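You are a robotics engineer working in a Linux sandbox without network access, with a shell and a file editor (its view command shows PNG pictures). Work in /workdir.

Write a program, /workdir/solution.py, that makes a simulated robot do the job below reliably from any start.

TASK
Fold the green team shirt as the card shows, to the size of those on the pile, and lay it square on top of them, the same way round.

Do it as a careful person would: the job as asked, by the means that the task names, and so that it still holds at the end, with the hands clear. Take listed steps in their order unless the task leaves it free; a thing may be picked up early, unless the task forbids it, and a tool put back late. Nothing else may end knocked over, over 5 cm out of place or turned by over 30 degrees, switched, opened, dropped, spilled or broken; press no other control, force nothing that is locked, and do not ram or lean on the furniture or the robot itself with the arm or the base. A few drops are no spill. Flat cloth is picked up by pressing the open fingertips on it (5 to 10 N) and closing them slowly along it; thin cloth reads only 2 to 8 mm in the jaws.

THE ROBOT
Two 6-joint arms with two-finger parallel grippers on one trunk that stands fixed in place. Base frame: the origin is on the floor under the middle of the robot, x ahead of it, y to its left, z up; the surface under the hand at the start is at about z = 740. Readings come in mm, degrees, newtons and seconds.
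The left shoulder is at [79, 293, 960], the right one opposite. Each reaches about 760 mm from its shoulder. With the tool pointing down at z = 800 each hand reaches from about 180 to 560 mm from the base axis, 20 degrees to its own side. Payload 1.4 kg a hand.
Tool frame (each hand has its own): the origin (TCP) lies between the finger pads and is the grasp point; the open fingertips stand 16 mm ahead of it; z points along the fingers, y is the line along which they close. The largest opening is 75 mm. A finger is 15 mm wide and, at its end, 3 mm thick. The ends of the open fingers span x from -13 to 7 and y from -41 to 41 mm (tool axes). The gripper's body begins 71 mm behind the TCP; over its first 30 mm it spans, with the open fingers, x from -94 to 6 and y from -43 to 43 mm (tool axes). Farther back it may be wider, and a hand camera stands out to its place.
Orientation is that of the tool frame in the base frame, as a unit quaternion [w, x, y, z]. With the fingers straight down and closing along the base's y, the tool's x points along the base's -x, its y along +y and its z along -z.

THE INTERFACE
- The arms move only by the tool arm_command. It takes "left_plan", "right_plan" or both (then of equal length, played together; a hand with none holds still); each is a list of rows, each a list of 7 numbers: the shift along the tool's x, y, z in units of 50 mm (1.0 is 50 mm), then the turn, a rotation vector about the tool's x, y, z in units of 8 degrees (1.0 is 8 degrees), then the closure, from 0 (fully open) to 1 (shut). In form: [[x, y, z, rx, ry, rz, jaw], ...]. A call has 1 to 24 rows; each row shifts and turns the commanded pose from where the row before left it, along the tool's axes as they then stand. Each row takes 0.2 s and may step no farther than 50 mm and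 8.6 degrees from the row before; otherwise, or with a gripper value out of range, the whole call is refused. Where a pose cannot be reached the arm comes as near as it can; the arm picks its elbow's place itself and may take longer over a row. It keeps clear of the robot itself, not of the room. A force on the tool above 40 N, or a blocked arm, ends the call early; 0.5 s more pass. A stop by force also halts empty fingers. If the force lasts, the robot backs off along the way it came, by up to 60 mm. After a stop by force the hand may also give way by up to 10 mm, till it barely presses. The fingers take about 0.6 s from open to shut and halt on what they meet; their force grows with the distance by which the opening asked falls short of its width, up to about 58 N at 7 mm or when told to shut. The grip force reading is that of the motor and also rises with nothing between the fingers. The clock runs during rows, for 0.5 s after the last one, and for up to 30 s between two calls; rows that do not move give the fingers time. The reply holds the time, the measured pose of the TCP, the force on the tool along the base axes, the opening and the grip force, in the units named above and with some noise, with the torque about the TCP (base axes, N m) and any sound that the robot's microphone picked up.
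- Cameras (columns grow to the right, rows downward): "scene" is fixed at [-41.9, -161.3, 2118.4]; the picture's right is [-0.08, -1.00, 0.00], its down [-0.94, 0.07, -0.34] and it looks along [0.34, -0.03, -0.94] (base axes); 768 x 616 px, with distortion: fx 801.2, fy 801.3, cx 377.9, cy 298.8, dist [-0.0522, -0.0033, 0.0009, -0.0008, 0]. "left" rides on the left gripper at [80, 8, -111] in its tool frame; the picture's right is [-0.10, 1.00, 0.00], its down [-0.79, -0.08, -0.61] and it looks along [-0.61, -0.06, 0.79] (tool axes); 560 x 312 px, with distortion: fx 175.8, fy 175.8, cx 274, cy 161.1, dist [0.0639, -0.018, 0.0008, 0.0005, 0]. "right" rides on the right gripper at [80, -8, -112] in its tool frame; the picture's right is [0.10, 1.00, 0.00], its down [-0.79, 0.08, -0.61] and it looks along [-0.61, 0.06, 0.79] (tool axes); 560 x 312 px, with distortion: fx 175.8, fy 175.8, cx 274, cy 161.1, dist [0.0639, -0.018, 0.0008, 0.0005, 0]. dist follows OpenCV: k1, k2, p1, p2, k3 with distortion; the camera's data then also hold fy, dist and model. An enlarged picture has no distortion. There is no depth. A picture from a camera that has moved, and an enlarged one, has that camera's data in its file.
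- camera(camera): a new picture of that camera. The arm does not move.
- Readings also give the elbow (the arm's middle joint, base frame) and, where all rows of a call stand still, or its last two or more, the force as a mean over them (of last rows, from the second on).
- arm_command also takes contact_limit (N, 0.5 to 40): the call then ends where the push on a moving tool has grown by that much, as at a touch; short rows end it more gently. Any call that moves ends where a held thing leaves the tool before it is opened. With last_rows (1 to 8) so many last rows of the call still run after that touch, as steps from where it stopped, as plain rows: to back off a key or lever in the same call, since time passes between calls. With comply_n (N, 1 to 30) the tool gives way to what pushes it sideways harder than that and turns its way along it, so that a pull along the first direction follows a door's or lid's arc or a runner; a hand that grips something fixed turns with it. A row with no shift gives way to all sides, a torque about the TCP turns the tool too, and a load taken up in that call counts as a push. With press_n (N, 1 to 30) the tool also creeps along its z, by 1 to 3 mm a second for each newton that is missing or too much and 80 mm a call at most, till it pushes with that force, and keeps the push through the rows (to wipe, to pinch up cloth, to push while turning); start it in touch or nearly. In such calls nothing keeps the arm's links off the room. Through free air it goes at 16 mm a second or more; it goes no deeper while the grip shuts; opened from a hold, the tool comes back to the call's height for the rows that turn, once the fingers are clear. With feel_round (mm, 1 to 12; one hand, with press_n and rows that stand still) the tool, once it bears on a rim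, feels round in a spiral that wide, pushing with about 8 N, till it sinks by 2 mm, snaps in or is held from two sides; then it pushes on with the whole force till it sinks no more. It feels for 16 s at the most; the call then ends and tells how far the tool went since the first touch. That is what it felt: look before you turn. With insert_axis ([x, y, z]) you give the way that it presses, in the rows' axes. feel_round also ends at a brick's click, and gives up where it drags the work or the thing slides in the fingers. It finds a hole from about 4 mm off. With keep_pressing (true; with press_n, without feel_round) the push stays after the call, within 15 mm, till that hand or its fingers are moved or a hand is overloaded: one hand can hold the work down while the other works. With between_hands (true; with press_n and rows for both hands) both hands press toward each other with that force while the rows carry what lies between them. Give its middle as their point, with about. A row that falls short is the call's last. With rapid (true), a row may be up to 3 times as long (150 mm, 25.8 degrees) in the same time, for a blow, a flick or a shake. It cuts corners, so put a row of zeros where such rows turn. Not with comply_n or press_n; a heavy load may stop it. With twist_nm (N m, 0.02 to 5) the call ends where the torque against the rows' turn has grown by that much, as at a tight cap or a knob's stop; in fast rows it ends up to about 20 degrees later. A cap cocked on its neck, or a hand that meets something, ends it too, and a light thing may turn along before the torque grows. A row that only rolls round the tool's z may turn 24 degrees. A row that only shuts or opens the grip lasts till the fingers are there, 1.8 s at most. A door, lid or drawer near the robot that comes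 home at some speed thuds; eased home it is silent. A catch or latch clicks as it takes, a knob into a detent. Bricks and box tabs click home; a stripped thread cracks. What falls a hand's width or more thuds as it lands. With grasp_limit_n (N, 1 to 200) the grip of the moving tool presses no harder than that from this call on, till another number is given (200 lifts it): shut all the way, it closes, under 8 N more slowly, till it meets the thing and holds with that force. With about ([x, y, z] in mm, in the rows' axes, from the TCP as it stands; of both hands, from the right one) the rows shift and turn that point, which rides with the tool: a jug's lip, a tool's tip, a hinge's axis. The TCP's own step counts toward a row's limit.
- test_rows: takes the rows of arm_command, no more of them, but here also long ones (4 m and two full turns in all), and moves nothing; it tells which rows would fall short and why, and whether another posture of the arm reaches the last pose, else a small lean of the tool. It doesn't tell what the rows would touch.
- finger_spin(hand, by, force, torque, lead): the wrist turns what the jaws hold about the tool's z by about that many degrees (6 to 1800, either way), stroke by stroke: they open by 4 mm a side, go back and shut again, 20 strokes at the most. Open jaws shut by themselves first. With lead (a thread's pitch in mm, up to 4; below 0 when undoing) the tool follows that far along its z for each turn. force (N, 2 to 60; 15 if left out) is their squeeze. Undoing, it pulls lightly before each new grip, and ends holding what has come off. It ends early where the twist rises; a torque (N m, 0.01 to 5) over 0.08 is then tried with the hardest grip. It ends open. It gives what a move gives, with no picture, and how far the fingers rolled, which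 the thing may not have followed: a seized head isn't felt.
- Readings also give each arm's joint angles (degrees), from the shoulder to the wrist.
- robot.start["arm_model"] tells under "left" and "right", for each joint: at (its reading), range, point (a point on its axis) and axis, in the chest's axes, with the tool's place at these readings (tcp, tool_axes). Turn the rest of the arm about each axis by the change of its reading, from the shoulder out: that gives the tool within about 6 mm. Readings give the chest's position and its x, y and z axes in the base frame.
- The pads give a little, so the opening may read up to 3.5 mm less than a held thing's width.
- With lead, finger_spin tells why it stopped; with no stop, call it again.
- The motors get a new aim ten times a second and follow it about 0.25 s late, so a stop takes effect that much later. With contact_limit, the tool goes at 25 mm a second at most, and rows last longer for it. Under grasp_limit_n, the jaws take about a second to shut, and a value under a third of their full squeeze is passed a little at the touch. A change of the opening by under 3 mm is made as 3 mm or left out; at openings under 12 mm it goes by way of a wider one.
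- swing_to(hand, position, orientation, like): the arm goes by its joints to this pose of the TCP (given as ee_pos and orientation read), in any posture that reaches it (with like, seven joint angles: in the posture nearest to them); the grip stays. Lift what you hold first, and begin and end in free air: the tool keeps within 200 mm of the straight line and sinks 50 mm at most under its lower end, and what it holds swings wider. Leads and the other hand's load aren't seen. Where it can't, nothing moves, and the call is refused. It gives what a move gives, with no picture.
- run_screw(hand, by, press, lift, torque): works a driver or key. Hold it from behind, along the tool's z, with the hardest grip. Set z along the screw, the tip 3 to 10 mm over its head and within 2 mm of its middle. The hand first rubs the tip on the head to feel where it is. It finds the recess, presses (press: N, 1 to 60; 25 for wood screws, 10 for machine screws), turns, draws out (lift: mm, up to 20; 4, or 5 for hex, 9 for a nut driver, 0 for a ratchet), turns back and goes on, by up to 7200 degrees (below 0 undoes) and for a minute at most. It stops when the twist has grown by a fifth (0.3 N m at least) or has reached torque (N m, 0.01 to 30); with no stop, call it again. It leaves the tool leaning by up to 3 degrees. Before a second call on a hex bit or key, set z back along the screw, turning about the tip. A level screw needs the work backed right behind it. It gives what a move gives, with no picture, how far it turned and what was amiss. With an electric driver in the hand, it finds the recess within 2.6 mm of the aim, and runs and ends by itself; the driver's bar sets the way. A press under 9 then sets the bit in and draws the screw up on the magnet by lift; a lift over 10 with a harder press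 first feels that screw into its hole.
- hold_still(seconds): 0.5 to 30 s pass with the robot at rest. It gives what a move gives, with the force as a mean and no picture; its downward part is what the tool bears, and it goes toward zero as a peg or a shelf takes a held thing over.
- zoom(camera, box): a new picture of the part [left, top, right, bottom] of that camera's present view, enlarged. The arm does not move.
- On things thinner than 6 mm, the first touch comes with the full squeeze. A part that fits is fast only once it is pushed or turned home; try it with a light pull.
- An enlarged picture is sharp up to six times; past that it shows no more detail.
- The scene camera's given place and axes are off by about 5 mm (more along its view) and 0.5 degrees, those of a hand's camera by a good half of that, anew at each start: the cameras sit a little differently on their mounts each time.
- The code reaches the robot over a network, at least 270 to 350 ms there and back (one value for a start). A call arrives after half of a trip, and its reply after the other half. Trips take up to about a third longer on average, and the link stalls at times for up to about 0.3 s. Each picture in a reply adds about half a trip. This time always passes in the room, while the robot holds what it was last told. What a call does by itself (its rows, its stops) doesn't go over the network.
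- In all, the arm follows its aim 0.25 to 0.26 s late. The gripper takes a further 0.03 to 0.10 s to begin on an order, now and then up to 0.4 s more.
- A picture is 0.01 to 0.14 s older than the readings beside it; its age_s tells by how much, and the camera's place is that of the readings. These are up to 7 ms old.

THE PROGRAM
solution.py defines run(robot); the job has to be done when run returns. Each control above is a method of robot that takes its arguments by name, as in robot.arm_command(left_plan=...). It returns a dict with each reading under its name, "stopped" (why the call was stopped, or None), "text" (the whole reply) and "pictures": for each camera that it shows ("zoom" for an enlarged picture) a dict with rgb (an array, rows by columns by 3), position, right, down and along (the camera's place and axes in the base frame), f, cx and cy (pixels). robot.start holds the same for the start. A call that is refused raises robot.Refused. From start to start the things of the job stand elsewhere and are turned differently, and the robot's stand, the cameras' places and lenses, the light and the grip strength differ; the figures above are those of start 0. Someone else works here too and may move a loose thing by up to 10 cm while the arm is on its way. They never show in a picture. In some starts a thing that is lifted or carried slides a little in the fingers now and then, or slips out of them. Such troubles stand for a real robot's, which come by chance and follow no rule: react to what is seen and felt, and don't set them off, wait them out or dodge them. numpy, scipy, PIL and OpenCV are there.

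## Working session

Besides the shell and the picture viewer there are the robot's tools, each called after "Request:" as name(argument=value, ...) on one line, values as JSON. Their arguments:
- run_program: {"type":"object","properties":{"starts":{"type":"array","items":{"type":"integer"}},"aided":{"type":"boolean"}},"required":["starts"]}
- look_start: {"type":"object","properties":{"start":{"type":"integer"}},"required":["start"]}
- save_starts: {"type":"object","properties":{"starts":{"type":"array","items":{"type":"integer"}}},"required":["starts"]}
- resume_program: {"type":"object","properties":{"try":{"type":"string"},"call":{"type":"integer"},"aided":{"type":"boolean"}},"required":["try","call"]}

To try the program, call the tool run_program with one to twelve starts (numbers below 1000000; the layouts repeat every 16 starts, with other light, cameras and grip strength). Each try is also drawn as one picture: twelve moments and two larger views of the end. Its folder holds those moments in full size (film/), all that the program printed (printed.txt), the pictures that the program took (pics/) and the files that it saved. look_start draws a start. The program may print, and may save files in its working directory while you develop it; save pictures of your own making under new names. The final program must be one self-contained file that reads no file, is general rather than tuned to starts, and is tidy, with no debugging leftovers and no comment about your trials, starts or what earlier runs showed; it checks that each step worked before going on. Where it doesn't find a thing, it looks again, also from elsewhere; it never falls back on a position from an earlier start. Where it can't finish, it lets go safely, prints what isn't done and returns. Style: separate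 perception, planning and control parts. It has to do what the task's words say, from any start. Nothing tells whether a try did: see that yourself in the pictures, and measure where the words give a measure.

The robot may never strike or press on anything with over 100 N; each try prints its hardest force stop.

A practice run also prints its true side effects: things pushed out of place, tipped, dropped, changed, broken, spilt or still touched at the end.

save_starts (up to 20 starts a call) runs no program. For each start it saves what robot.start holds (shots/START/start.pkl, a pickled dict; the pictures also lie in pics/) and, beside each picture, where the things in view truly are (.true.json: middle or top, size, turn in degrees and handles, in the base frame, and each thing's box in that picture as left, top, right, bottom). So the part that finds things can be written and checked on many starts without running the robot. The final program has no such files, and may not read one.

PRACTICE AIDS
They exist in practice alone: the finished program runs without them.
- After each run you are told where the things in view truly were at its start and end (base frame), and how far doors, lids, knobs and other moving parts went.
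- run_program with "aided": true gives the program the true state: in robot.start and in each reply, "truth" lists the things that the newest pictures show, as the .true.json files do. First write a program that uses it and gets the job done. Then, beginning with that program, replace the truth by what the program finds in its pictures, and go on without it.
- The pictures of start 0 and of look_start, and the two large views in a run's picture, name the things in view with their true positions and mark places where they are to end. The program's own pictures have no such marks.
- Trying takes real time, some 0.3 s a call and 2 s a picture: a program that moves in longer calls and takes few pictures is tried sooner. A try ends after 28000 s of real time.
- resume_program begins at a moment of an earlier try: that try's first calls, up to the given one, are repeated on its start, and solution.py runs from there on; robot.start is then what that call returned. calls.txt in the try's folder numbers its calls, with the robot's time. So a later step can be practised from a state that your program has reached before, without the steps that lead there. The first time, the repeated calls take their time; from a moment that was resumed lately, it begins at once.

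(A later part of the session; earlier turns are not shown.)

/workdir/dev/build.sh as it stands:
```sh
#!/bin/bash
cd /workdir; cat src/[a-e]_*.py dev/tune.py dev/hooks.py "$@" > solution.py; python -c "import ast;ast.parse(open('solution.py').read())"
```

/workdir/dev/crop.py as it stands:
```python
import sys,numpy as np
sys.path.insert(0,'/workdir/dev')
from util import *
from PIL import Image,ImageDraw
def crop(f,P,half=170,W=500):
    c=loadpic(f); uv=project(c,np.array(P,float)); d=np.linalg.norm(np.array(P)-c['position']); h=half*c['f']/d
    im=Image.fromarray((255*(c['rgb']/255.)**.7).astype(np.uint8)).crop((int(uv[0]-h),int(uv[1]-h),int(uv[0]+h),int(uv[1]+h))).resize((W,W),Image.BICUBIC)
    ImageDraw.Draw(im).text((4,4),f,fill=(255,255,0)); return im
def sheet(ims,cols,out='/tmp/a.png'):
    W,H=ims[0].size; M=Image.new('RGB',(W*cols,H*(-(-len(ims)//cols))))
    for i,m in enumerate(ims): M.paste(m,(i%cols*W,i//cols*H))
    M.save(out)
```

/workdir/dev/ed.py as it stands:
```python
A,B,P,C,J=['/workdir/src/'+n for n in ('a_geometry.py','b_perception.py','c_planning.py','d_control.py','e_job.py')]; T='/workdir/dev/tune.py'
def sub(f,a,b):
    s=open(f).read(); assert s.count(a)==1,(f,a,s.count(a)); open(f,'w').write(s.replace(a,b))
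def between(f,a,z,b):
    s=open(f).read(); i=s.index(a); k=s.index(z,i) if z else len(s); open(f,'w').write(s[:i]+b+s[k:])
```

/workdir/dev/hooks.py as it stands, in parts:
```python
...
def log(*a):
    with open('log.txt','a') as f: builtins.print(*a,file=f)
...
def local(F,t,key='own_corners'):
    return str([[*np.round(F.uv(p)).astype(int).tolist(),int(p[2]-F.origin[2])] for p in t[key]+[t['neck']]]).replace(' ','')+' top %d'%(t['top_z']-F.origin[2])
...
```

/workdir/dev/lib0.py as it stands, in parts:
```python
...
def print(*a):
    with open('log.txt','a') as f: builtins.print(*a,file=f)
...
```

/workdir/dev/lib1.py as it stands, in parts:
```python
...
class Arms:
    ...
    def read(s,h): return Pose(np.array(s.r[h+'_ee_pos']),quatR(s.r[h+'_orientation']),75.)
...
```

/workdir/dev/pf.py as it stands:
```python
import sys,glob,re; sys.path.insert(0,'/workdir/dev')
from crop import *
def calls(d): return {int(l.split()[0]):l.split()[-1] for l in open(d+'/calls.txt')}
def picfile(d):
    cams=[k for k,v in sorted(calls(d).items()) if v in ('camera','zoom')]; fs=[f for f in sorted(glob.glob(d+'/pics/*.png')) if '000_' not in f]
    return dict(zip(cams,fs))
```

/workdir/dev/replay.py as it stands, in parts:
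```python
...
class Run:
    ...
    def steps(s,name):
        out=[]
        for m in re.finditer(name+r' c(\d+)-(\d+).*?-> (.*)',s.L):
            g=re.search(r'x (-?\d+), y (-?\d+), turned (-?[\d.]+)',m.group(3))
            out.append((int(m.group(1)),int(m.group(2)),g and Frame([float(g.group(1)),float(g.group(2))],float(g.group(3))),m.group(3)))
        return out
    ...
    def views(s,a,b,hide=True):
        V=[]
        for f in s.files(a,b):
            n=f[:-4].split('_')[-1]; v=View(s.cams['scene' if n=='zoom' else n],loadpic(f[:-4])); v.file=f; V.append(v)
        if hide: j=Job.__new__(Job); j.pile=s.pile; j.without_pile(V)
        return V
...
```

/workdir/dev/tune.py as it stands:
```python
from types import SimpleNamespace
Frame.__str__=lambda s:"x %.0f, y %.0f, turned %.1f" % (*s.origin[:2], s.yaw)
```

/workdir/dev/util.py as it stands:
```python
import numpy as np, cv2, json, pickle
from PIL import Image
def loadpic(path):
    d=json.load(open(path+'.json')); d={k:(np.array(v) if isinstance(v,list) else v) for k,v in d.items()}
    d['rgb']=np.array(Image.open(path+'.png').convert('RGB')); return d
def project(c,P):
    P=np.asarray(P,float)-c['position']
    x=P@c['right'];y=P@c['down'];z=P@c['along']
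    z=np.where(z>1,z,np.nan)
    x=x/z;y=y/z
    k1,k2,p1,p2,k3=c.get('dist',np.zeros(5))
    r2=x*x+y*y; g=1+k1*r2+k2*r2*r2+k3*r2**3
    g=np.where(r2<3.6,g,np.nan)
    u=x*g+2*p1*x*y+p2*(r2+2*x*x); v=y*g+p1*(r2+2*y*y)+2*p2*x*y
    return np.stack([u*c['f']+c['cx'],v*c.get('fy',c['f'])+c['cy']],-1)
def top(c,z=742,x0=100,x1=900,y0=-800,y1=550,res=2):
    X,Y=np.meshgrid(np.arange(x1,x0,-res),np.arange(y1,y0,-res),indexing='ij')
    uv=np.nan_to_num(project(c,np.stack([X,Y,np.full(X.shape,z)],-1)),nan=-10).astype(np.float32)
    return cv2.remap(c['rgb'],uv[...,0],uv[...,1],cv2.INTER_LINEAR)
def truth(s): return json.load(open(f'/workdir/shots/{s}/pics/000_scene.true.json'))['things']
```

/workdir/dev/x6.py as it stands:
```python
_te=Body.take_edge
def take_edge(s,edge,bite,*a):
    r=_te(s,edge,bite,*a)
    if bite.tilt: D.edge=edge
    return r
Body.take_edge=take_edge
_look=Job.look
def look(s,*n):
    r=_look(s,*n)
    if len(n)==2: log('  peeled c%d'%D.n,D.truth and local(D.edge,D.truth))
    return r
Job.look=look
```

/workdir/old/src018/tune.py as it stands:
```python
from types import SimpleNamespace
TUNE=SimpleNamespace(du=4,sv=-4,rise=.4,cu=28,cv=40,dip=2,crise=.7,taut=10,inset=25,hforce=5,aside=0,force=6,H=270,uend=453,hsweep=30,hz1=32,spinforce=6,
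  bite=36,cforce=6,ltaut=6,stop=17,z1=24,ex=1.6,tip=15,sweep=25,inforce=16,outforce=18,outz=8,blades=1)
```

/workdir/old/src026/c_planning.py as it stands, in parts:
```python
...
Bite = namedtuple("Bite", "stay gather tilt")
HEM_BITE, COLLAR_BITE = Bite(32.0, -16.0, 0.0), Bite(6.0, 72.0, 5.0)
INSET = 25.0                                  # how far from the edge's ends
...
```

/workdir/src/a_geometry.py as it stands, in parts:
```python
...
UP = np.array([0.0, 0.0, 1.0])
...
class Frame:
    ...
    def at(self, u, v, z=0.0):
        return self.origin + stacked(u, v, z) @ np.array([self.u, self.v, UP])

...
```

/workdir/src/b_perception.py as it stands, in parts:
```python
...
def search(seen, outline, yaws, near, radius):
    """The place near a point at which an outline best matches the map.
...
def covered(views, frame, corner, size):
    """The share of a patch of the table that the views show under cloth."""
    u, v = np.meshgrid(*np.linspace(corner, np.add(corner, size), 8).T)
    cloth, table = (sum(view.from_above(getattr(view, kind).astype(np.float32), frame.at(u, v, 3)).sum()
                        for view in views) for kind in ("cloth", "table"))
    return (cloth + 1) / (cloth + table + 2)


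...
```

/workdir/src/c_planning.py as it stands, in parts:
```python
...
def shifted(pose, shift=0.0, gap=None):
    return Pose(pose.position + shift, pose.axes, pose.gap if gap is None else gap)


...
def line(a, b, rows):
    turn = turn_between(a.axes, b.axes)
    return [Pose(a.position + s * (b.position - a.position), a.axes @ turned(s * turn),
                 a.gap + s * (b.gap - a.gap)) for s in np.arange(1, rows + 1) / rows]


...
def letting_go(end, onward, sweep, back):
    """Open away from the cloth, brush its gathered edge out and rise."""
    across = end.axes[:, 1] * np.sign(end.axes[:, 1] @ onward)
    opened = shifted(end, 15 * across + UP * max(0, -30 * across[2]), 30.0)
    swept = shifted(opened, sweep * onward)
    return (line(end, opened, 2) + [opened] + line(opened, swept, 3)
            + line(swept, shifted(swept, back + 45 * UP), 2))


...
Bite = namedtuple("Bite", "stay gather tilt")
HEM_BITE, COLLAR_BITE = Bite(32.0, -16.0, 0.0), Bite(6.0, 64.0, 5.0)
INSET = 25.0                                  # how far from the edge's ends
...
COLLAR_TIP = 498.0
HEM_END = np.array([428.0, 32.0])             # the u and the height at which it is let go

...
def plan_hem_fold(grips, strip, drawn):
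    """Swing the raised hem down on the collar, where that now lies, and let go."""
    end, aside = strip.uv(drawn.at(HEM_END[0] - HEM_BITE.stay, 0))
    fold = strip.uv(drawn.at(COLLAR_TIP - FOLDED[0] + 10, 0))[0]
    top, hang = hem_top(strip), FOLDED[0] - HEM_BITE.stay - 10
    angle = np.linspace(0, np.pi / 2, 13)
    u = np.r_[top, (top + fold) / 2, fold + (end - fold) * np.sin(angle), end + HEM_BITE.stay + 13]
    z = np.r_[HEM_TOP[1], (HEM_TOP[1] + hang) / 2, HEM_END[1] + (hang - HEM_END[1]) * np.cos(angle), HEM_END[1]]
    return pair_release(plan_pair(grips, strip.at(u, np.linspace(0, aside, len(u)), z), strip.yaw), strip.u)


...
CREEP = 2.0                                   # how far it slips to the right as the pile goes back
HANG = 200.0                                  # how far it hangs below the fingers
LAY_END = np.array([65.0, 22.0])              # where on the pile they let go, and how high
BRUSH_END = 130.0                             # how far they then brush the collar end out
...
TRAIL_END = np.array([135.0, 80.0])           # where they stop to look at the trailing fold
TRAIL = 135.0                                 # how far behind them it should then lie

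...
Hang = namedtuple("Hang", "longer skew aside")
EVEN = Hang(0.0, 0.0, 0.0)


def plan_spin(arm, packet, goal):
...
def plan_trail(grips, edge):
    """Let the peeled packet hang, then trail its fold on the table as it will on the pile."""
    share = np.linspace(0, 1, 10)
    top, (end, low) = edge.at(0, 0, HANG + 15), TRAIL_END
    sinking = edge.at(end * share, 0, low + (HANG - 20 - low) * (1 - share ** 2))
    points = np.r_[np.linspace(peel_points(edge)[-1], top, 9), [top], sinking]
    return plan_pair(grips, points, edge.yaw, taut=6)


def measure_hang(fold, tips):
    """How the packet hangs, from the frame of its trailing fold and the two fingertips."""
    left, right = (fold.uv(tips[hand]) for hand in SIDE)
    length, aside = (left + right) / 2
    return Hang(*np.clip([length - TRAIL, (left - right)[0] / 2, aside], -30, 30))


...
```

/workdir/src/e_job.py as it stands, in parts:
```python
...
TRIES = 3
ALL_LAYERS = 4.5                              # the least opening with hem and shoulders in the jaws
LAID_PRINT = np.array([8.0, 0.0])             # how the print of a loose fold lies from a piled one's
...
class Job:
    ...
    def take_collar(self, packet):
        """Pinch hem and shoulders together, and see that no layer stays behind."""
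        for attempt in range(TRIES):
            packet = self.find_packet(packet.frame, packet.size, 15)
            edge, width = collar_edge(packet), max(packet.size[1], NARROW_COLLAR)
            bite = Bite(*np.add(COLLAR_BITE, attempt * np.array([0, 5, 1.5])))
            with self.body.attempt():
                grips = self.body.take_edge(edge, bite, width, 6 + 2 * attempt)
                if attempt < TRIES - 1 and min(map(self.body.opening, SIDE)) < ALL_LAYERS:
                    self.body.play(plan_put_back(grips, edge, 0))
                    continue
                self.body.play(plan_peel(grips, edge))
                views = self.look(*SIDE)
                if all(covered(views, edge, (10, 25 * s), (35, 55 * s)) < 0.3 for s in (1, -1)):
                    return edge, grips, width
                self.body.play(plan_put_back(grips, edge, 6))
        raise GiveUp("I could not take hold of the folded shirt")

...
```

View /tmp/a.png

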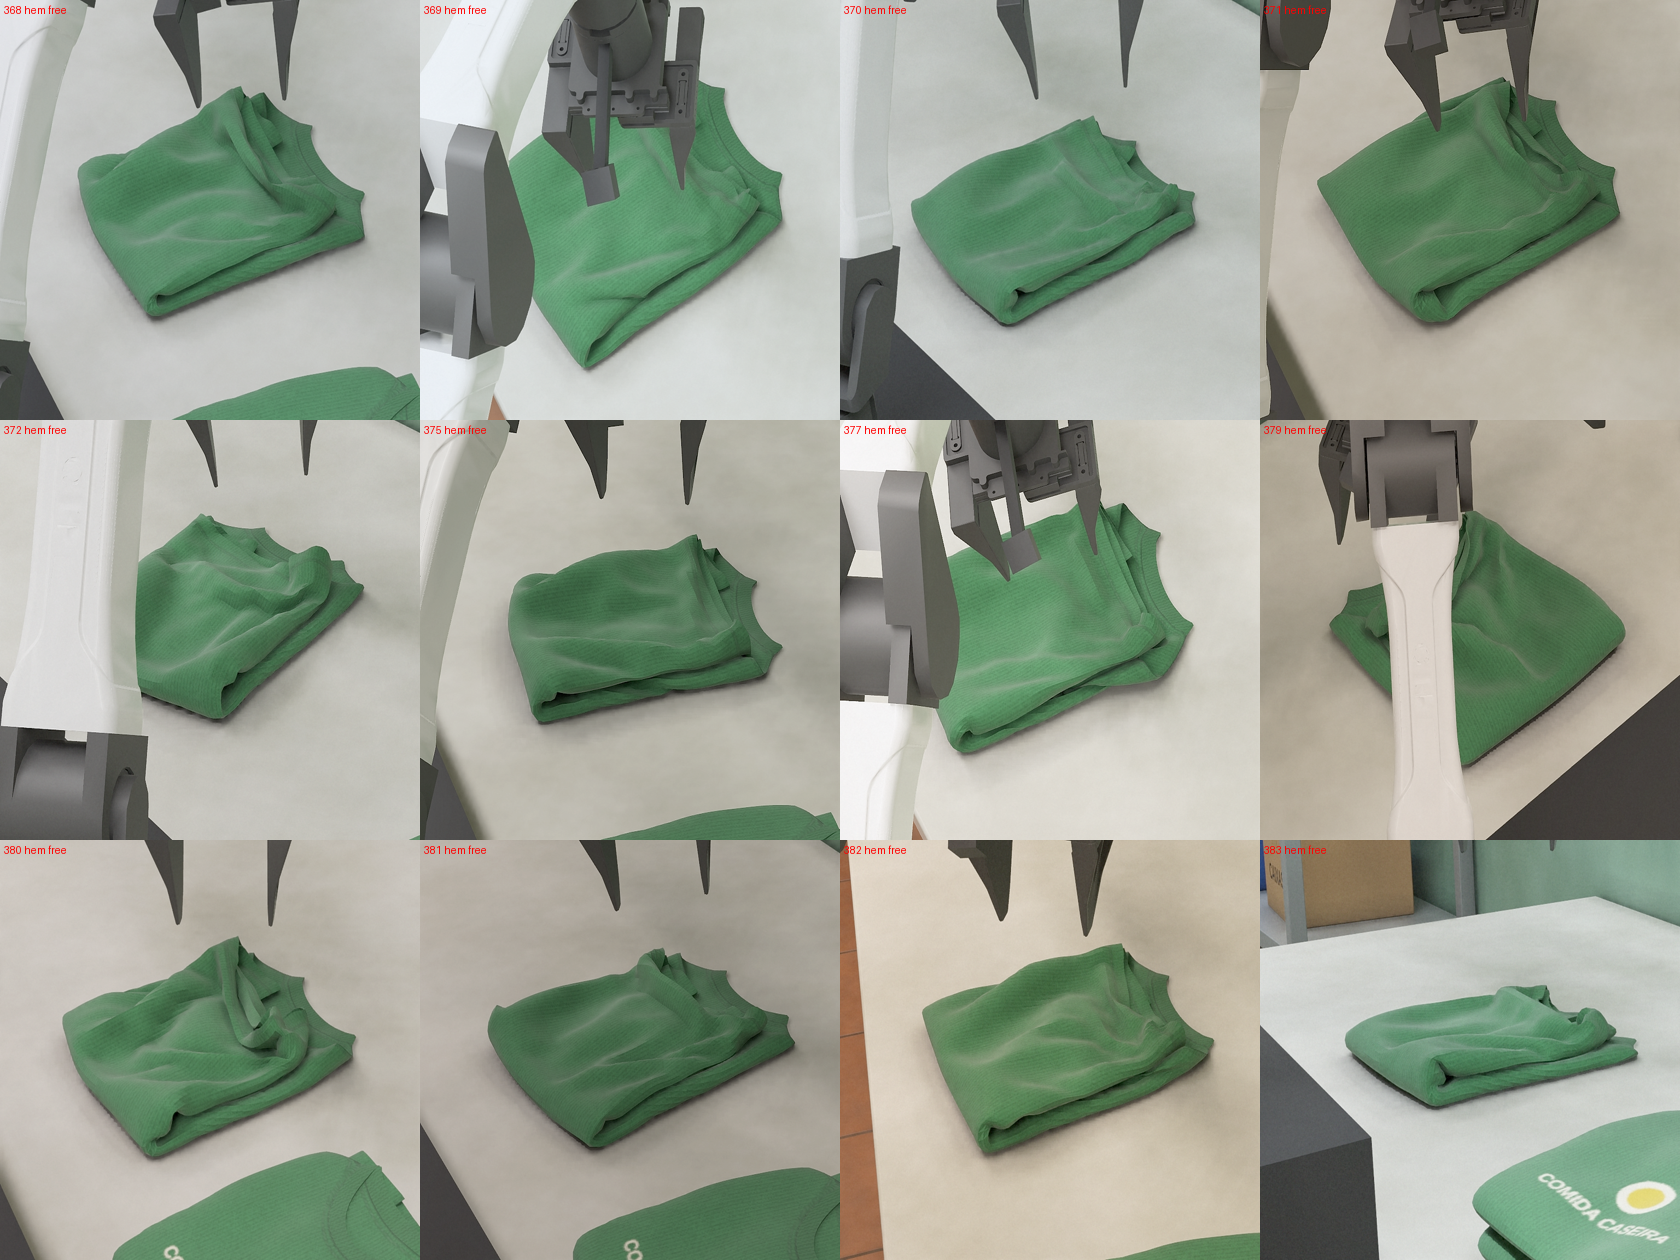

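```bash
cd /workdir; cat > dev/t3.py <<'E'
import sys,re,glob
for d in sorted(glob.glob(f'/workdir/runs/{sys.argv[1]}_*')):
    L=open(d+'/log.txt').read()
    if 'peeled' not in L: continue
    M=L[L.index('fold_hem'):]; i=re.search(r'left n=14 .*op=([\d.]+)\n.*right n=14 .*op=([\d.]+)\ntake_edge',M)
    p=re.findall(r'find_packet.*turned (\S+) size (\[.*?\]).*\n    true own (\S+) top (\d+) corners (\S+)',M[:i.start()])[-1]
    own=eval(p[2]); cs=eval(p[4])[:4]; far=sorted(sorted(cs)[2:],key=lambda c:c[1]); hl=float(re.findall(r'[\d.]+',p[1])[0])/2; hw=max(float(re.findall(r'[\d.]+',p[1])[1]),205)/2
    v=re.search('VARIANT (.*)',L)
    print(d[-3:],'L/R',*i.groups(),'yaw',p[0],'hem in',[round(hl-o[0]) for o in own[:2]],'shoulder in',[(round(hl-c[0]),round(hw-abs(c[1]))) for c in far],'top',p[3],v and v.group(1)[:24])
E
python dev/t3.py '02[4567]'; cat > /tmp/v.py <<'E'
import sys; sys.path.insert(0,'/workdir/dev')
from pf import *
o=Image.new('RGB',(1680,936))
for i,(k,cs) in enumerate([(377,[114,115,121,122,125,126]),(381,[121,122,129])]):
    pf=picfile(f'/workdir/runs/027_start{k}')
    for j,c in enumerate(cs):
        im=Image.open(pf[c]).convert('RGB').crop((110,20,450,210)).resize((560,312),Image.LANCZOS).point(lambda v:int(255*(v/255)**.7)); ImageDraw.Draw(im).text((3,3),f'{k} c{c} '+pf[c][-12:],fill=(255,0,0))
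        n=i*6+j; o.paste(im,((n//2 if i==0 else j)*560,(n%2 if i==0 else 2)*312))
o.save('/tmp/a.png')
E
python /tmp/v.py
```

```text
325 L/R 6.4 8.1 yaw -168.8 hem in [-2, 1] shoulder in [(16, -3), (11, 15)] top 39 ('B', 3, 0, 58, 14, 16)
327 L/R 8.0 7.2 yaw 160.8 hem in [19, 10] shoulder in [(16, 4), (22, 1)] top 47 ('B', 6, 0, 58, 14, 16)
329 L/R 7.1 6.6 yaw 155.7 hem in [19, 2] shoulder in [(13, 3), (13, 6)] top 47 ('B', 9, 0, 58, 14, 16)
332 L/R 8.3 7.8 yaw 167.9 hem in [6, 14] shoulder in [(11, -8), (9, 1)] top 43 ('B', 5, 6, 66, 10, 16)
334 L/R 6.1 6.9 yaw -159.3 hem in [22, 29] shoulder in [(17, 18), (18, 0)] top 40 ('B', 7, 6, 50, 18, 16)
336 L/R 8.6 7.4 yaw -171.0 hem in [26, 19] shoulder in [(23, -3), (30, -2)] top 46 (42, -6, 433, 72, 60, 14
337 L/R 6.8 7.6 yaw 172.3 hem in [26, 30] shoulder in [(7, 10), (13, 9)] top 42 (42, -6, 423, 72, 60, 14
338 L/R 7.8 7.3 yaw 163.7 hem in [31, 33] shoulder in [(21, 2), (26, -1)] top 47 (46, -2, 433, 66, 66, 14
339 L/R 9.9 7.3 yaw -167.8 hem in [11, 24] shoulder in [(10, -10), (10, 12)] top 38 (42, -2, 423, 78, 54, 14
340 L/R 6.8 4.9 yaw 177.6 hem in [36, 26] shoulder in [(25, -8), (19, 8)] top 45 (46, -6, 433, 72, 60, 18
341 L/R 7.0 8.2 yaw -174.5 hem in [17, 16] shoulder in [(12, 3), (15, 5)] top 37 (42, -6, 433, 72, 60, 11
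342 L/R 7.3 7.0 yaw 159.8 hem in [40, 32] shoulder in [(25, -2), (20, -4)] top 41 (38, -2, 423, 66, 66, 14
343 L/R 8.3 9.0 yaw 158.6 hem in [28, 7] shoulder in [(16, 8), (19, 6)] top 48 (46, 2, 443, 72, 60, 11,
344 L/R 6.9 7.5 yaw 179.3 hem in [35, 22] shoulder in [(17, 4), (13, 3)] top 44 (42, -6, 433, 72, 60, 14
345 L/R 7.7 8.0 yaw 155.1 hem in [26, 20] shoulder in [(13, -1), (19, 2)] top 55 (42, -2, 413, 78, 54, 18
346 L/R 6.0 6.7 yaw -174.1 hem in [48, 38] shoulder in [(30, 0), (34, -1)] top 44 (46, -2, 423, 72, 60, 11
347 L/R 5.0 7.1 yaw 176.1 hem in [19, 31] shoulder in [(23, -4), (23, 8)] top 42 (42, -6, 433, 66, 66, 14
352 L/R 4.9 7.0 yaw -177.0 hem in [42, 52] shoulder in [(20, -1), (24, 6)] top 48 (42, -5, 420, 60, 68, 18
353 L/R 7.4 4.0 yaw -176.9 hem in [26, 40] shoulder in [(11, 0), (11, 11)] top 39 (42, -5, 420, 56, 72, 18
354 L/R 7.6 7.3 yaw 162.6 hem in [38, 35] shoulder in [(27, -5), (24, 3)] top 50 (42, -5, 420, 64, 64, 18
355 L/R 8.1 3.8 yaw 177.8 hem in [26, 40] shoulder in [(4, -6), (19, 9)] top 40 (42, -5, 412, 60, 68, 22
356 L/R 7.0 7.9 yaw 179.9 hem in [45, 32] shoulder in [(25, -7), (19, 4)] top 45 (42, -5, 420, 60, 68, 22
357 L/R 6.7 6.9 yaw -167.5 hem in [16, 28] shoulder in [(8, -7), (16, 13)] top 47 (42, -5, 428, 56, 72, 18
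358 L/R 6.5 7.5 yaw 161.0 hem in [44, 34] shoulder in [(22, 2), (14, 2)] top 49 (42, -5, 412, 64, 64, 22
359 L/R 6.8 7.4 yaw 162.4 hem in [34, 32] shoulder in [(18, 4), (18, 4)] top 43 (42, -5, 420, 52, 76, 22
360 L/R 5.8 7.0 yaw -174.0 hem in [37, 33] shoulder in [(17, -1), (24, -4)] top 46 (42, -5, 412, 56, 72, 18
361 L/R 7.4 7.1 yaw 157.8 hem in [48, 28] shoulder in [(15, 8), (11, -1)] top 50 (42, -5, 420, 60, 68, 26
362 L/R 7.6 8.5 yaw -159.6 hem in [27, 49] shoulder in [(31, 5), (37, -8)] top 42 (42, -5, 420, 60, 68, 18
363 L/R 7.4 7.4 yaw -172.0 hem in [33, 37] shoulder in [(21, -4), (21, 0)] top 42 (42, -5, 420, 56, 72, 22
368 L/R 6.7 7.0 yaw 177.7 hem in [32, 42] shoulder in [(23, -4), (21, 2)] top 45 None
369 L/R 7.2 7.5 yaw -167.2 hem in [30, 29] shoulder in [(17, 0), (21, 5)] top 40 None
370 L/R 7.7 7.4 yaw 173.3 hem in [33, 11] shoulder in [(33, -7), (21, 2)] top 40 None
371 L/R 7.7 6.8 yaw -171.9 hem in [8, 17] shoulder in [(8, -6), (10, 7)] top 46 None
372 L/R 7.3 6.8 yaw -163.5 hem in [36, 34] shoulder in [(18, 6), (28, -6)] top 47 None
375 L/R 8.0 7.2 yaw 157.6 hem in [33, 25] shoulder in [(25, -2), (25, 0)] top 48 None
377 L/R 4.5 7.7 yaw 159.9 hem in [29, 27] shoulder in [(24, 4), (15, 8)] top 46 None
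379 L/R 7.8 4.1 yaw -176.4 hem in [15, 73] shoulder in [(19, 6), (22, -6)] top 60 None
380 L/R 6.6 7.7 yaw 174.9 hem in [13, 19] shoulder in [(-3, 10), (8, 7)] top 49 None
381 L/R 4.4 8.1 yaw -175.3 hem in [23, 39] shoulder in [(7, -7), (7, 7)] top 47 None
382 L/R 7.0 7.0 yaw -159.4 hem in [43, 35] shoulder in [(16, 12), (25, 6)] top 40 None
383 L/R 8.3 7.5 yaw 179.9 hem in [24, 31] shoulder in [(31, -4), (30, 0)] top 43 None
```

View /tmp/a.png

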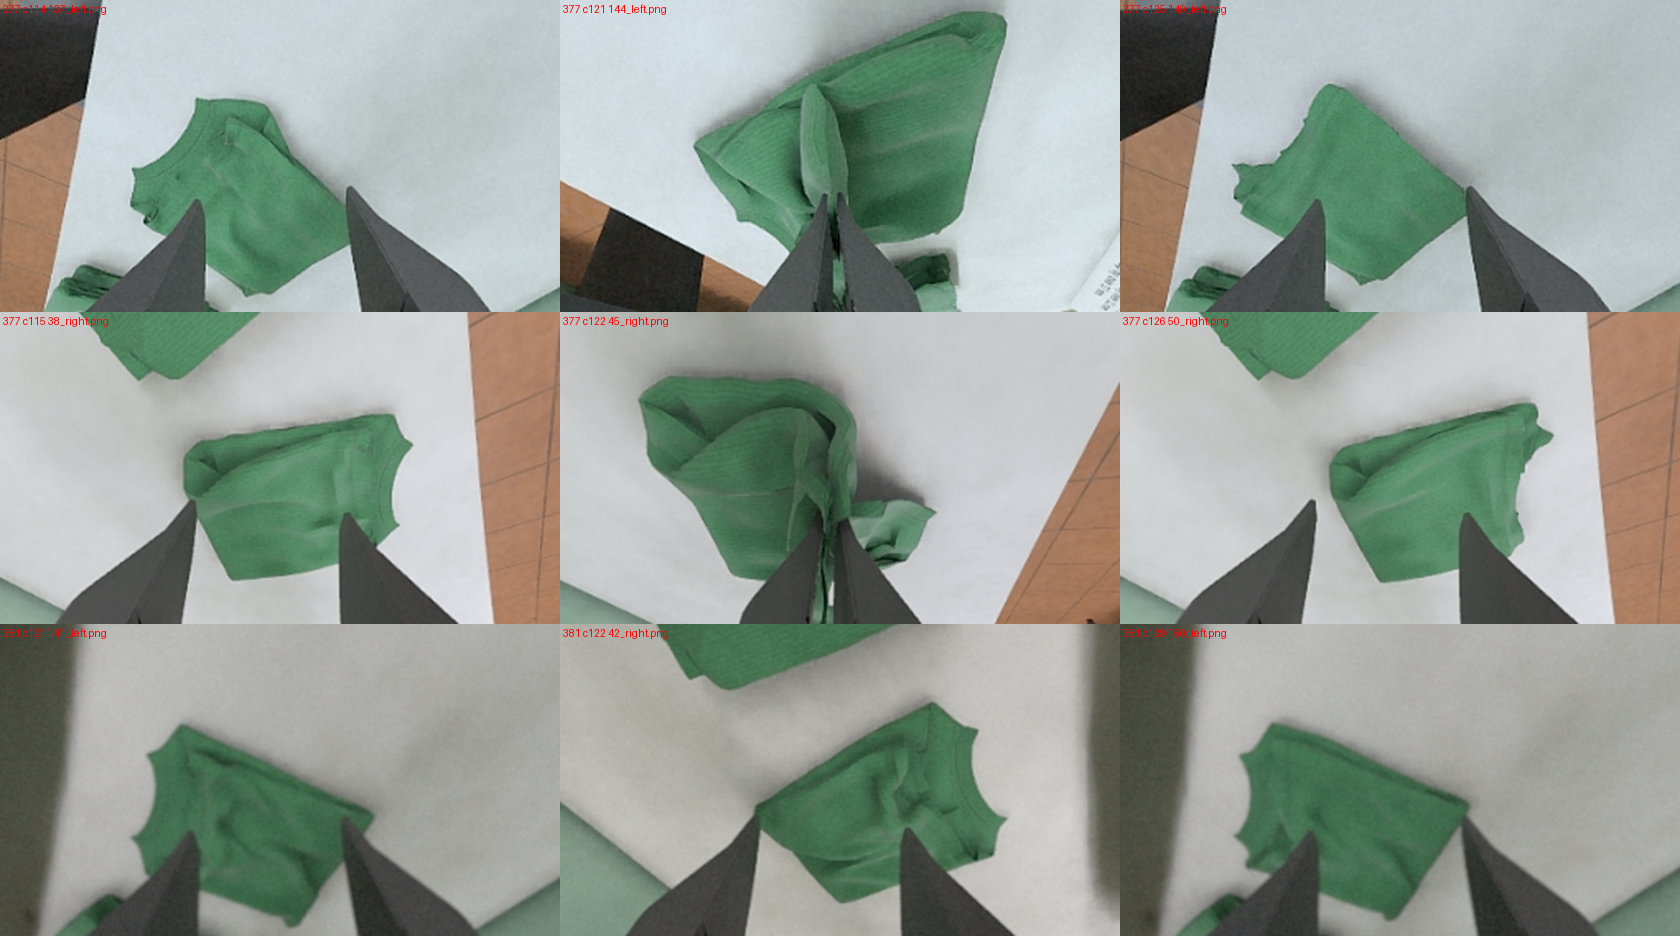

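```bash
cd /workdir; grep -n -B22 "^fold_hem" runs/027_start379/log.txt | sed -e 's/t=[0-9.]* rt=[0-9]*//' -e 's/cpu [0-9.]*//' | cut -c1-220 | head -18; cat > /tmp/v.py <<'E'
import sys; sys.path.insert(0,'/workdir/dev')
from pf import *
o=Image.new('RGB',(1680,624))
pf=picfile(f'/workdir/runs/027_start379')
for j,c in enumerate([90,94,122,91,95,123]):
    im=Image.open(pf[c]).convert('RGB').crop((110,20,450,210)).resize((560,312),Image.LANCZOS).point(lambda v:int(255*(v/255)**.7)); ImageDraw.Draw(im).text((3,3),f'c{c} '+pf[c][-12:],fill=(255,0,0))
    o.paste(im,(j%3*560,j//3*312))
o.save('/tmp/a.png')
E
python /tmp/v.py
```

```text
86-  c78  right n=4 room=9 at=[ 362. -191.  970.] [25.  1. -0.] err=[ 0.5 -0.4 -0.8] F=[-3.3, -0.5, -1.2] op=74.6
87-  c82  left n=11 room=13 at=[302.  85. 895.] [-90.  22.  -0.] err=[-1.2  0.7 -2. ] F=[2.1, 0.1, 3.1] op=74.6
88-  c82  right n=11 room=14 at=[ 302. -185.  897.] [89. 22.  0.] err=[ 1.1 -0.6 -0.2] F=[1.9, 0.1, 0.4] op=74.6
89-   fit 5 views; from x 216, y -52, turned -0.6 -> x 244, y -55, turned 0.1 size [192.  209.4 195. ] doubt 2.0 true [[18,-30,12],[19,22,17],[385,-11,23],[371,35,25],[479,-11,2]] top 29
90-find_strip c77-84  -> x 244, y -55, turned 0.1 size [192.  209.4 195. ] doubt 2.0
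91-    true own [[18,-30,12],[19,22,17],[385,-11,23],[371,35,25],[479,-11,2]] top 29 corners [[7,91,10],[7,-102,10],[463,-114,7],[473,93,7],[479,-11,2]] top 29
92-   test every row is in reach
93-  c86  left n=6 room=39 at=[250.  16. 790.] [-90.  25.  -0.] err=[-1.3 -0.3  2.3] F=[-1.6, 2.4, 1.5] op=48.3
94-  c86  right n=6 room=30 at=[ 253. -127.  789.] [90. 25. -0.] err=[ 1.1 -0.2  1.5] F=[0.2, -1.9, 2.6] op=48.3
95-  c87  left n=14 room=33 at=[270.  14. 759.] [-90.  26.  -1.] err=[  3.5 -16.   12.9] F=[-2.6, 0.6, 6.0] op=2.9
96-  c87  right n=14 room=28 at=[ 268. -126.  759.] [90. 25.  2.] err=[1.6 9.3 8. ] F=[-3.0, -0.1, 8.2] op=8.2
97-take_edge c84-87  -> {'left': <<run_path>.Grip object at 0x7f5c571e52d0>, 'right': <<run_path>.Grip o
98-  c88  left n=12 room=21 at=[ 266.   19. 1028.] [-91.  27.   0.] err=[ 1.2 -7.2  0.5] F=[-2.4, 0.9, -3.0] op=2.9
99-  c88  right n=12 room=15 at=[ 267. -132. 1025.] [90. 26. -0.] err=[ 2.3  5.2 -2.7] F=[-2.3, 0.6, -4.0] op=7.5
100-   fit 3 views; from x 66, y -56, turned 0.1 -> x 53, y -48, turned -0.7 size [] doubt 1.0 true [[215,-42,289],[215,24,291],[400,-9,22],[386,37,25],[494,-5,2]] top 295
101-  c92  left n=24 room=21 at=[465.  29. 837.] [-90.  25.   0.] err=[ 1.6  0.4 -2.8] F=[6.1, -2.3, -0.7] op=30.3
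102-  c92  right n=24 room=15 at=[ 465. -134.  838.] [90. 25. -0.] err=[ 0.4 -0.  -1.1] F=[9.5, 0.6, -1.0] op=30.4
103-  c93  left n=6 room=11 at=[387.  82. 942.] [-55.  -0.   8.] err=[-0.4  0.6 -3.4] F=[5.0, -2.0, -1.1] op=75.0
```

View /tmp/a.png

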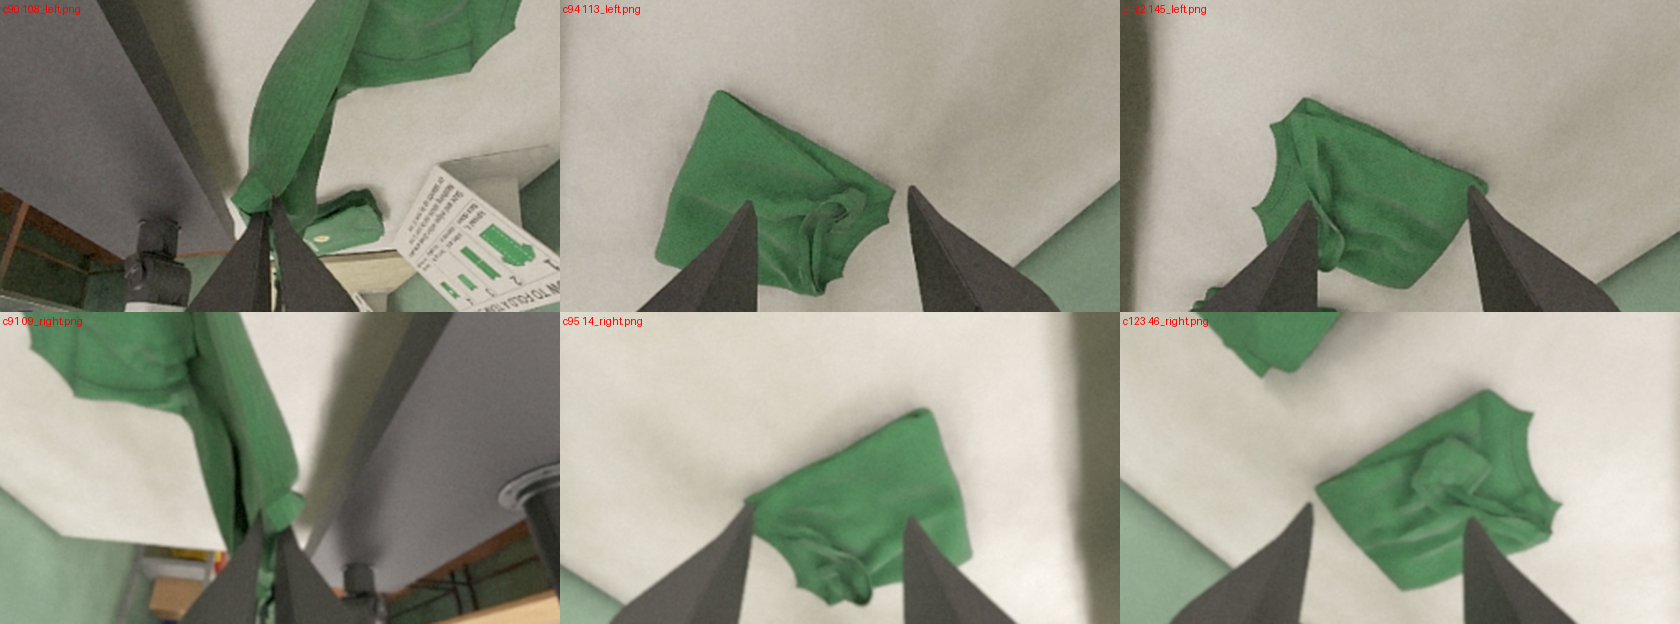

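```bash
cd /workdir; cat > dev/t4.py <<'E'
import sys,re,glob
out=[]
for d in sorted(glob.glob(f'/workdir/runs/{sys.argv[1]}_*')):
    L=open(d+'/log.txt').read()
    if 'snap hem free' not in L: continue
    M=L[:L.index('snap hem free')]; i=list(re.finditer(r'left n=14 .*op=([\d.]+)\n.*right n=14 .*op=([\d.]+)\ntake_edge.*\n.*op=([\d.]+)\n.*op=([\d.]+)',M))
    if not i: continue
    i=i[-1]; s=re.findall(r'find_strip.*size (\[.*?\]).*\n    true own (\S+) top \d+ corners (\S+)',M)[-1]; so=eval(s[1]); sc=sorted(sorted(eval(s[2])[:4])[:2],key=lambda c:-c[1])
    p=re.search(r'snap hem free c\d+ own (\S+) top (\d+)',L); own=eval(p.group(1))
    print(d[-3:],'L %s>%s R %s>%s'%(i.group(1),i.group(3),i.group(2),i.group(4)),'hem corners',so[1][:2],so[0][:2],'edge',sc[0][:2],sc[1][:2],'w',s[0][1:4],'| short L/R',own[4][0]-own[1][0],own[4][0]-own[0][0],'z',own[1][2],own[0][2],'top',p.group(2))
E
python dev/t4.py '02[4567]'
```

```text
320 L 6.3>6.0 R 4.8>4.7 hem corners [22, 23] [28, -13] edge [7, 94] [9, -90] w 189 | short L/R 12 27 z 4 4 top 46
321 L 3.4>3.4 R 3.7>3.7 hem corners [14, 7] [20, -13] edge [-2, 86] [-1, -90] w 177 | short L/R 7 15 z 4 4 top 50
323 L 4.5>4.2 R 3.5>3.5 hem corners [12, 18] [8, -1] edge [-4, 94] [-5, -79] w 175 | short L/R -2 -7 z 4 4 top 41
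324 L 2.8>2.8 R 6.3>5.9 hem corners [24, 30] [22, -27] edge [9, 99] [8, -91] w 192 | short L/R 3 8 z 7 6 top 48
325 L 3.5>3.5 R 5.8>3.5 hem corners [13, 22] [13, -4] edge [-1, 98] [-4, -80] w 180 | short L/R -3 -3 z 5 4 top 40
326 L 3.1>3.1 R 3.1>3.1 hem corners [21, 7] [21, -18] edge [3, 81] [9, -95] w 182 | short L/R -7 2 z 5 5 top 48
327 L 3.0>3.0 R 3.4>3.0 hem corners [18, 20] [21, -14] edge [6, 90] [8, -92] w 182 | short L/R 2 10 z 5 4 top 52
328 L 7.0>2.8 R 3.0>3.0 hem corners [16, 21] [25, -9] edge [-1, 94] [3, -85] w 178 | short L/R 3 18 z 6 5 top 42
329 L 4.3>4.3 R 2.8>2.8 hem corners [13, 16] [24, -7] edge [-2, 89] [3, -88] w 180 | short L/R -2 15 z 5 4 top 48
330 L 4.4>4.4 R 3.0>3.0 hem corners [30, 15] [24, -34] edge [13, 89] [9, -100] w 194 | short L/R 5 3 z 4 5 top 42
332 L 6.8>6.1 R 5.7>5.6 hem corners [10, 18] [9, -8] edge [-8, 92] [-3, -86] w 177 | short L/R 18 12 z 5 4 top 42
334 L 3.0>3.0 R 3.5>3.5 hem corners [26, 14] [26, -17] edge [7, 85] [9, -98] w 185 | short L/R 19 12 z 5 4 top 42
336 L 6.2>3.5 R 5.5>3.1 hem corners [21, 34] [29, -24] edge [8, 96] [11, -95] w 196 | short L/R 9 19 z 6 7 top 43
337 L 2.7>2.7 R 3.5>3.5 hem corners [16, 26] [20, -17] edge [-2, 95] [2, -89] w 189 | short L/R 29 28 z 6 6 top 52
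338 L 4.7>4.7 R 6.0>3.4 hem corners [22, 23] [23, -25] edge [9, 93] [9, -95] w 186 | short L/R 19 17 z 6 4 top 47
339 L 3.6>3.6 R 4.0>4.0 hem corners [12, 17] [12, -8] edge [-7, 93] [-4, -83] w 178 | short L/R 27 17 z 4 5 top 38
340 L 6.5>3.5 R 3.0>3.0 hem corners [24, 24] [27, -14] edge [7, 95] [9, -85] w 180 | short L/R 15 27 z 6 5 top 46
341 L 3.1>3.1 R 8.6>4.7 hem corners [13, 21] [12, -20] edge [0, 95] [0, -88] w 185 | short L/R 11 15 z 4 5 top 39
342 L 4.2>4.2 R 4.5>4.2 hem corners [20, 13] [19, -22] edge [5, 88] [3, -91] w 180 | short L/R 27 35 z 5 6 top 41
343 L 7.2>4.3 R 2.9>2.9 hem corners [19, 34] [30, -20] edge [5, 96] [11, -94] w 193 | short L/R 0 20 z 7 5 top 50
344 L 3.5>3.5 R 2.6>2.6 hem corners [18, 22] [26, -18] edge [1, 88] [3, -92] w 180 | short L/R 20 36 z 7 6 top 50
345 L 2.8>2.8 R 3.1>3.1 hem corners [11, 26] [18, -20] edge [-3, 94] [3, -92] w 189 | short L/R 19 27 z 16 6 top 56
346 L 3.4>3.4 R 2.9>2.9 hem corners [32, 21] [19, -40] edge [16, 91] [9, -103] w 195 | short L/R 21 45 z 9 40 top 50
347 L 2.8>2.8 R 4.0>4.0 hem corners [27, 20] [21, -15] edge [9, 92] [7, -88] w 178 | short L/R 19 9 z 7 5 top 47
352 L 2.9>2.9 R 3.1>3.1 hem corners [24, 31] [27, -17] edge [6, 98] [8, -89] w 187 | short L/R 50 36 z 24 6 top 69
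353 L 3.1>3.1 R 2.9>2.9 hem corners [12, 28] [11, -24] edge [-2, 100] [-4, -92] w 195 | short L/R 38 28 z 6 6 top 40
354 L 4.3>4.3 R 3.0>3.0 hem corners [20, 13] [25, -13] edge [7, 87] [12, -87] w 170 | short L/R 22 25 z 11 8 top 55
355 L 3.0>3.0 R 4.3>4.3 hem corners [13, 35] [15, -18] edge [-5, 104] [-3, -87] w 190 | short L/R 44 32 z 6 6 top 43
356 L 6.4>3.7 R 2.6>2.6 hem corners [22, 24] [27, -17] edge [5, 94] [6, -88] w 189 | short L/R 24 39 z 6 7 top 50
357 L 3.0>2.9 R 6.8>3.9 hem corners [14, 28] [9, -16] edge [2, 101] [-5, -85] w 189 | short L/R 25 15 z 6 6 top 49
358 L 3.0>3.0 R 3.5>3.5 hem corners [18, 26] [19, -24] edge [4, 96] [5, -92] w 190 | short L/R 29 41 z 11 6 top 55
359 L 8.3>4.3 R 4.1>4.1 hem corners [13, 33] [25, -11] edge [5, 91] [8, -87] w 181 | short L/R 25 27 z 7 5 top 44
360 L 2.9>2.6 R 2.9>2.9 hem corners [16, 29] [24, -21] edge [2, 98] [3, -91] w 191 | short L/R 27 34 z 6 6 top 56
361 L 3.6>3.6 R 2.9>2.9 hem corners [8, 11] [25, -15] edge [-6, 86] [3, -95] w 182 | short L/R 28 50 z 6 7 top 51
362 L 6.3>3.4 R 2.5>2.7 hem corners [33, 19] [19, -31] edge [17, 87] [11, -105] w 185 | short L/R 30 12 z 6 5 top 45
363 L 7.2>4.0 R 3.4>3.4 hem corners [26, 3] [21, -12] edge [8, 87] [8, -81] w 170 | short L/R 27 22 z 4 7 top 44
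368 L 2.9>2.9 R 3.8>3.8 hem corners [25, 28] [20, -21] edge [5, 97] [10, -92] w 188 | short L/R 34 25 z 12 6 top 47
369 L 3.0>3.0 R 6.3>6.3 hem corners [11, 28] [21, -16] edge [-2, 101] [2, -88] w 193 | short L/R 23 24 z 6 7 top 41
370 L 3.5>3.5 R 3.2>3.2 hem corners [20, 24] [28, -17] edge [10, 96] [12, -85] w 183 | short L/R 2 19 z 6 5 top 41
371 L 5.5>5.3 R 6.4>4.0 hem corners [5, 23] [10, -11] edge [-10, 96] [-7, -87] w 182 | short L/R 20 16 z 7 7 top 40
372 L 5.2>3.2 R 5.6>2.8 hem corners [22, 28] [26, -26] edge [6, 96] [8, -97] w 194 | short L/R 23 29 z 7 7 top 50
375 L 3.8>3.4 R 4.6>4.6 hem corners [19, 32] [23, -25] edge [12, 100] [9, -97] w 196 | short L/R 15 25 z 6 6 top 49
377 L 8.0>3.5 R 3.8>3.8 hem corners [17, 19] [18, -19] edge [1, 93] [1, -95] w 192 | short L/R 22 27 z 7 5 top 46
379 L 2.9>2.9 R 8.2>7.5 hem corners [19, 22] [18, -30] edge [7, 91] [7, -102] w 192 | short L/R 65 8 z 33 7 top 61
380 L 3.1>2.9 R 2.6>2.6 hem corners [13, 29] [4, -28] edge [-7, 100] [-10, -96] w 196 | short L/R 22 26 z 6 24 top 55
381 L 5.5>2.4 R 6.8>6.4 hem corners [13, 25] [10, -16] edge [-4, 98] [-5, -88] w 191 | short L/R 38 27 z 7 8 top 46
382 L 4.3>4.3 R 3.2>3.2 hem corners [20, 24] [27, -11] edge [6, 96] [9, -89] w 188 | short L/R 21 32 z 4 5 top 43
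383 L 6.7>6.2 R 4.5>4.5 hem corners [29, 6] [32, -14] edge [20, 87] [18, -89] w 176 | short L/R 11 8 z 4 4 top 41
```

```bash
cd /workdir; cat > /tmp/e2.py <<'E'
exec(open('/workdir/dev/ed.py').read())
sub(P,"Bite(6.0, 64.0, 5.0)","Bite(6.0, 72.0, 5.0)")
sub(P,"np.array([428.0, 32.0]) ","np.array([438.0, 32.0]) ")
sub(P,"end + HEM_BITE.stay + 13]","end + HEM_BITE.stay + 20]")
sub(P,'''line(opened, swept, 3)
                          + line(swept, shifted(swept, 50 * UP - 30 * onward), 2))''','''line(opened, swept, 4)
                          + [shifted(swept, 28 * UP - 4 * onward), shifted(swept, 50 * UP - 30 * onward)])''')
sub(P,"HANG = 200.0 ","HANG = 185.0 ")
sub(P,"np.array([65.0, 22.0])","np.array([55.0, 22.0])")
sub(P,"TRAIL = 135.0 ","TRAIL = 117.0 ")
sub(P,"edge.at(0, 0, HANG + 15), TRAIL_END","edge.at(0, 0, HANG + 25), TRAIL_END")
sub(P,"low + (HANG - 20 - low) * (1 - share ** 2)","low + (HANG - 10 - low) * (1 - share ** 2)")
sub(P,'''    return Hang(*np.clip([length - TRAIL, (left - right)[0] / 2, aside], -30, 30))''',
'''    skew, aside = np.clip(KEPT * np.array([(left - right)[0] / 2, aside]), -20, 20)
    return Hang(np.clip(length - TRAIL, -55, 30), skew, aside)''')
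sub(P,"EVEN = Hang(0.0, 0.0, 0.0)\n","EVEN = Hang(0.0, 0.0, 0.0)\nKEPT = 0.6                                    # the share of a crooked trail that shows again on the pile\n")
sub(J,"ALL_LAYERS = 4.5 ","ALL_LAYERS = 5.3 ")
sub(J,"            bite = Bite(*np.add(COLLAR_BITE, attempt * np.array([0, 5, 1.5])))\n","            bite = COLLAR_BITE._replace(tilt=COLLAR_BITE.tilt + 2 * attempt)\n")
E
python /tmp/e2.py; cat > dev/x8.py <<'E'
_mh=measure_hang
def measure_hang(fold,tips):
    h=_mh(fold,tips); log('  HANG c%d'%D.n,np.array(h),'true',D.truth and local(fold,D.truth,'corners')); return h
E
dev/build.sh dev/x6.py dev/x8.py; timeout 550 python dev/sim.py 0 2 4 7 9 11 14; grep -E '!!|room=-|Error|====|drag x' /tmp/dry/log.txt | cut -c1-160 | head -50
```

```text
The shirt lies folded on the pile.
The shirt lies folded on the pile.
The shirt lies folded on the pile.
The shirt lies folded on the pile.
The shirt lies folded on the pile.
The shirt lies folded on the pile.
The shirt lies folded on the pile.
==== start 0
   drag x 334, y -324, turned -13.0 -> x 360, y -160, turned -13.0 room 8 angles [ 81.4 -39.5   0. ] at [0. 0.]
   drag x 360, y -160, turned -13.0 -> x 334, y -324, turned -13.0 room 8 angles [ 71.4 -39.5   0. ] at [0. 0.]
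==== start 2
   drag x 411, y -517, turned 21.0 -> x 400, y -180, turned 8.0 room 8 angles [ 88.5 -39.5   0. ] at [ 0. 30.]
   drag x 400, y -180, turned 8.0 -> x 411, y -517, turned 21.0 room 8 angles [ 65.5 -39.5   0. ] at [  0. -30.]
==== start 4
   drag x 355, y -439, turned -29.0 -> x 360, y -160, turned -13.0 room 8 angles [-97.9 -39.5   0. ] at [0. 0.]
   drag x 360, y -160, turned -13.0 -> x 355, y -439, turned -29.0 room 8 angles [-81.9 -39.5   0. ] at [0. 0.]
==== start 7
   drag x 320, y -271, turned -11.0 -> x 360, y -180, turned -11.0 room 8 angles [ 64.9 -39.5   0. ] at [0. 0.]
   drag x 360, y -180, turned -11.0 -> x 320, y -271, turned -11.0 room 8 angles [ 64.9 -39.5   0. ] at [ 0. -0.]
==== start 9
   drag x 418, y -345, turned 1.0 -> x 380, y -180, turned 1.0 room 8 angles [-73.7 -39.5   0. ] at [0. 0.]
   drag x 380, y -180, turned 1.0 -> x 418, y -345, turned 1.0 room 8 angles [-73.7 -39.5   0. ] at [0. 0.]
==== start 11
   drag x 393, y -559, turned 28.0 -> x 400, y -180, turned 8.0 room 3 angles [ 78.3 -39.5   0. ] at [0. 0.]
   drag x 400, y -180, turned 8.0 -> x 393, y -559, turned 28.0 room 5 angles [ 58.3 -39.5   0. ] at [  0. -30.]
==== start 14
   drag x 439, y -268, turned -6.0 -> x 360, y -180, turned -6.0 room 8 angles [-57.4 -39.5   0. ] at [0. 0.]
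   drag x 360, y -180, turned -6.0 -> x 439, y -268, turned -6.0 room 8 angles [-57.4 -39.5   0. ] at [0. 0.]
```

```bash
cd /workdir; cat > /tmp/c.py <<'E'
import sys; sys.path.insert(0,'/workdir/dev')
from replay import *
for d in sorted(glob.glob('/workdir/runs/02[67]_start*')):
    R=Run(d); out=[]
    st=R.steps('find_laid')
    for a,b,F,t in (st[0],st[-1]):
        V=R.views(a,b,hide=False); out+=[round(covered(V,F,(-60,160*s),(120,20*s)),2) for s in (1,-1)]+[t.split()[-1],'|']
    print(d[-3:],*out)
E
python /tmp/c.py
```

```text
352 0.99 0.5 828 | 0.99 0.46 827 |
353 0.92 0.5 842 | 0.59 0.01 831 |
354 0.99 0.49 833 | 0.31 0.01 827 |
355 0.99 0.45 835 | 0.96 0.01 826 |
356 0.99 0.47 828 | 0.4 0.01 826 |
357 0.99 0.5 825 | 0.99 0.41 825 |
358 0.99 0.5 835 | 0.34 0.01 830 |
359 0.92 0.47 836 | 0.8 0.62 831 |
360 0.99 0.5 827 | 0.44 0.01 827 |
361 0.99 0.5 829 | 0.39 0.01 829 |
362 0.99 0.5 829 | 0.99 0.48 828 |
363 0.99 0.49 827 | 0.08 0.04 827 |
368 0.99 0.5 828 | 0.98 0.5 829 |
369 0.83 0.5 831 | 0.03 0.01 827 |
370 0.9 0.5 825 | 0.01 0.15 827 |
371 0.99 0.5 827 | 0.38 0.04 827 |
372 0.99 0.5 827 | 0.41 0.01 825 |
375 0.96 0.47 826 | 0.99 0.48 828 |
377 0.96 0.44 829 | 0.02 0.01 828 |
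379 0.28 0.85 831 | 0.01 0.84 904 |
380 0.98 0.5 834 | 0.99 0.46 830 |
381 0.93 0.47 829 | 0.97 0.35 829 |
382 0.99 0.5 825 | 0.99 0.5 824 |
383 0.92 0.48 829 | 0.25 0.01 828 |
```

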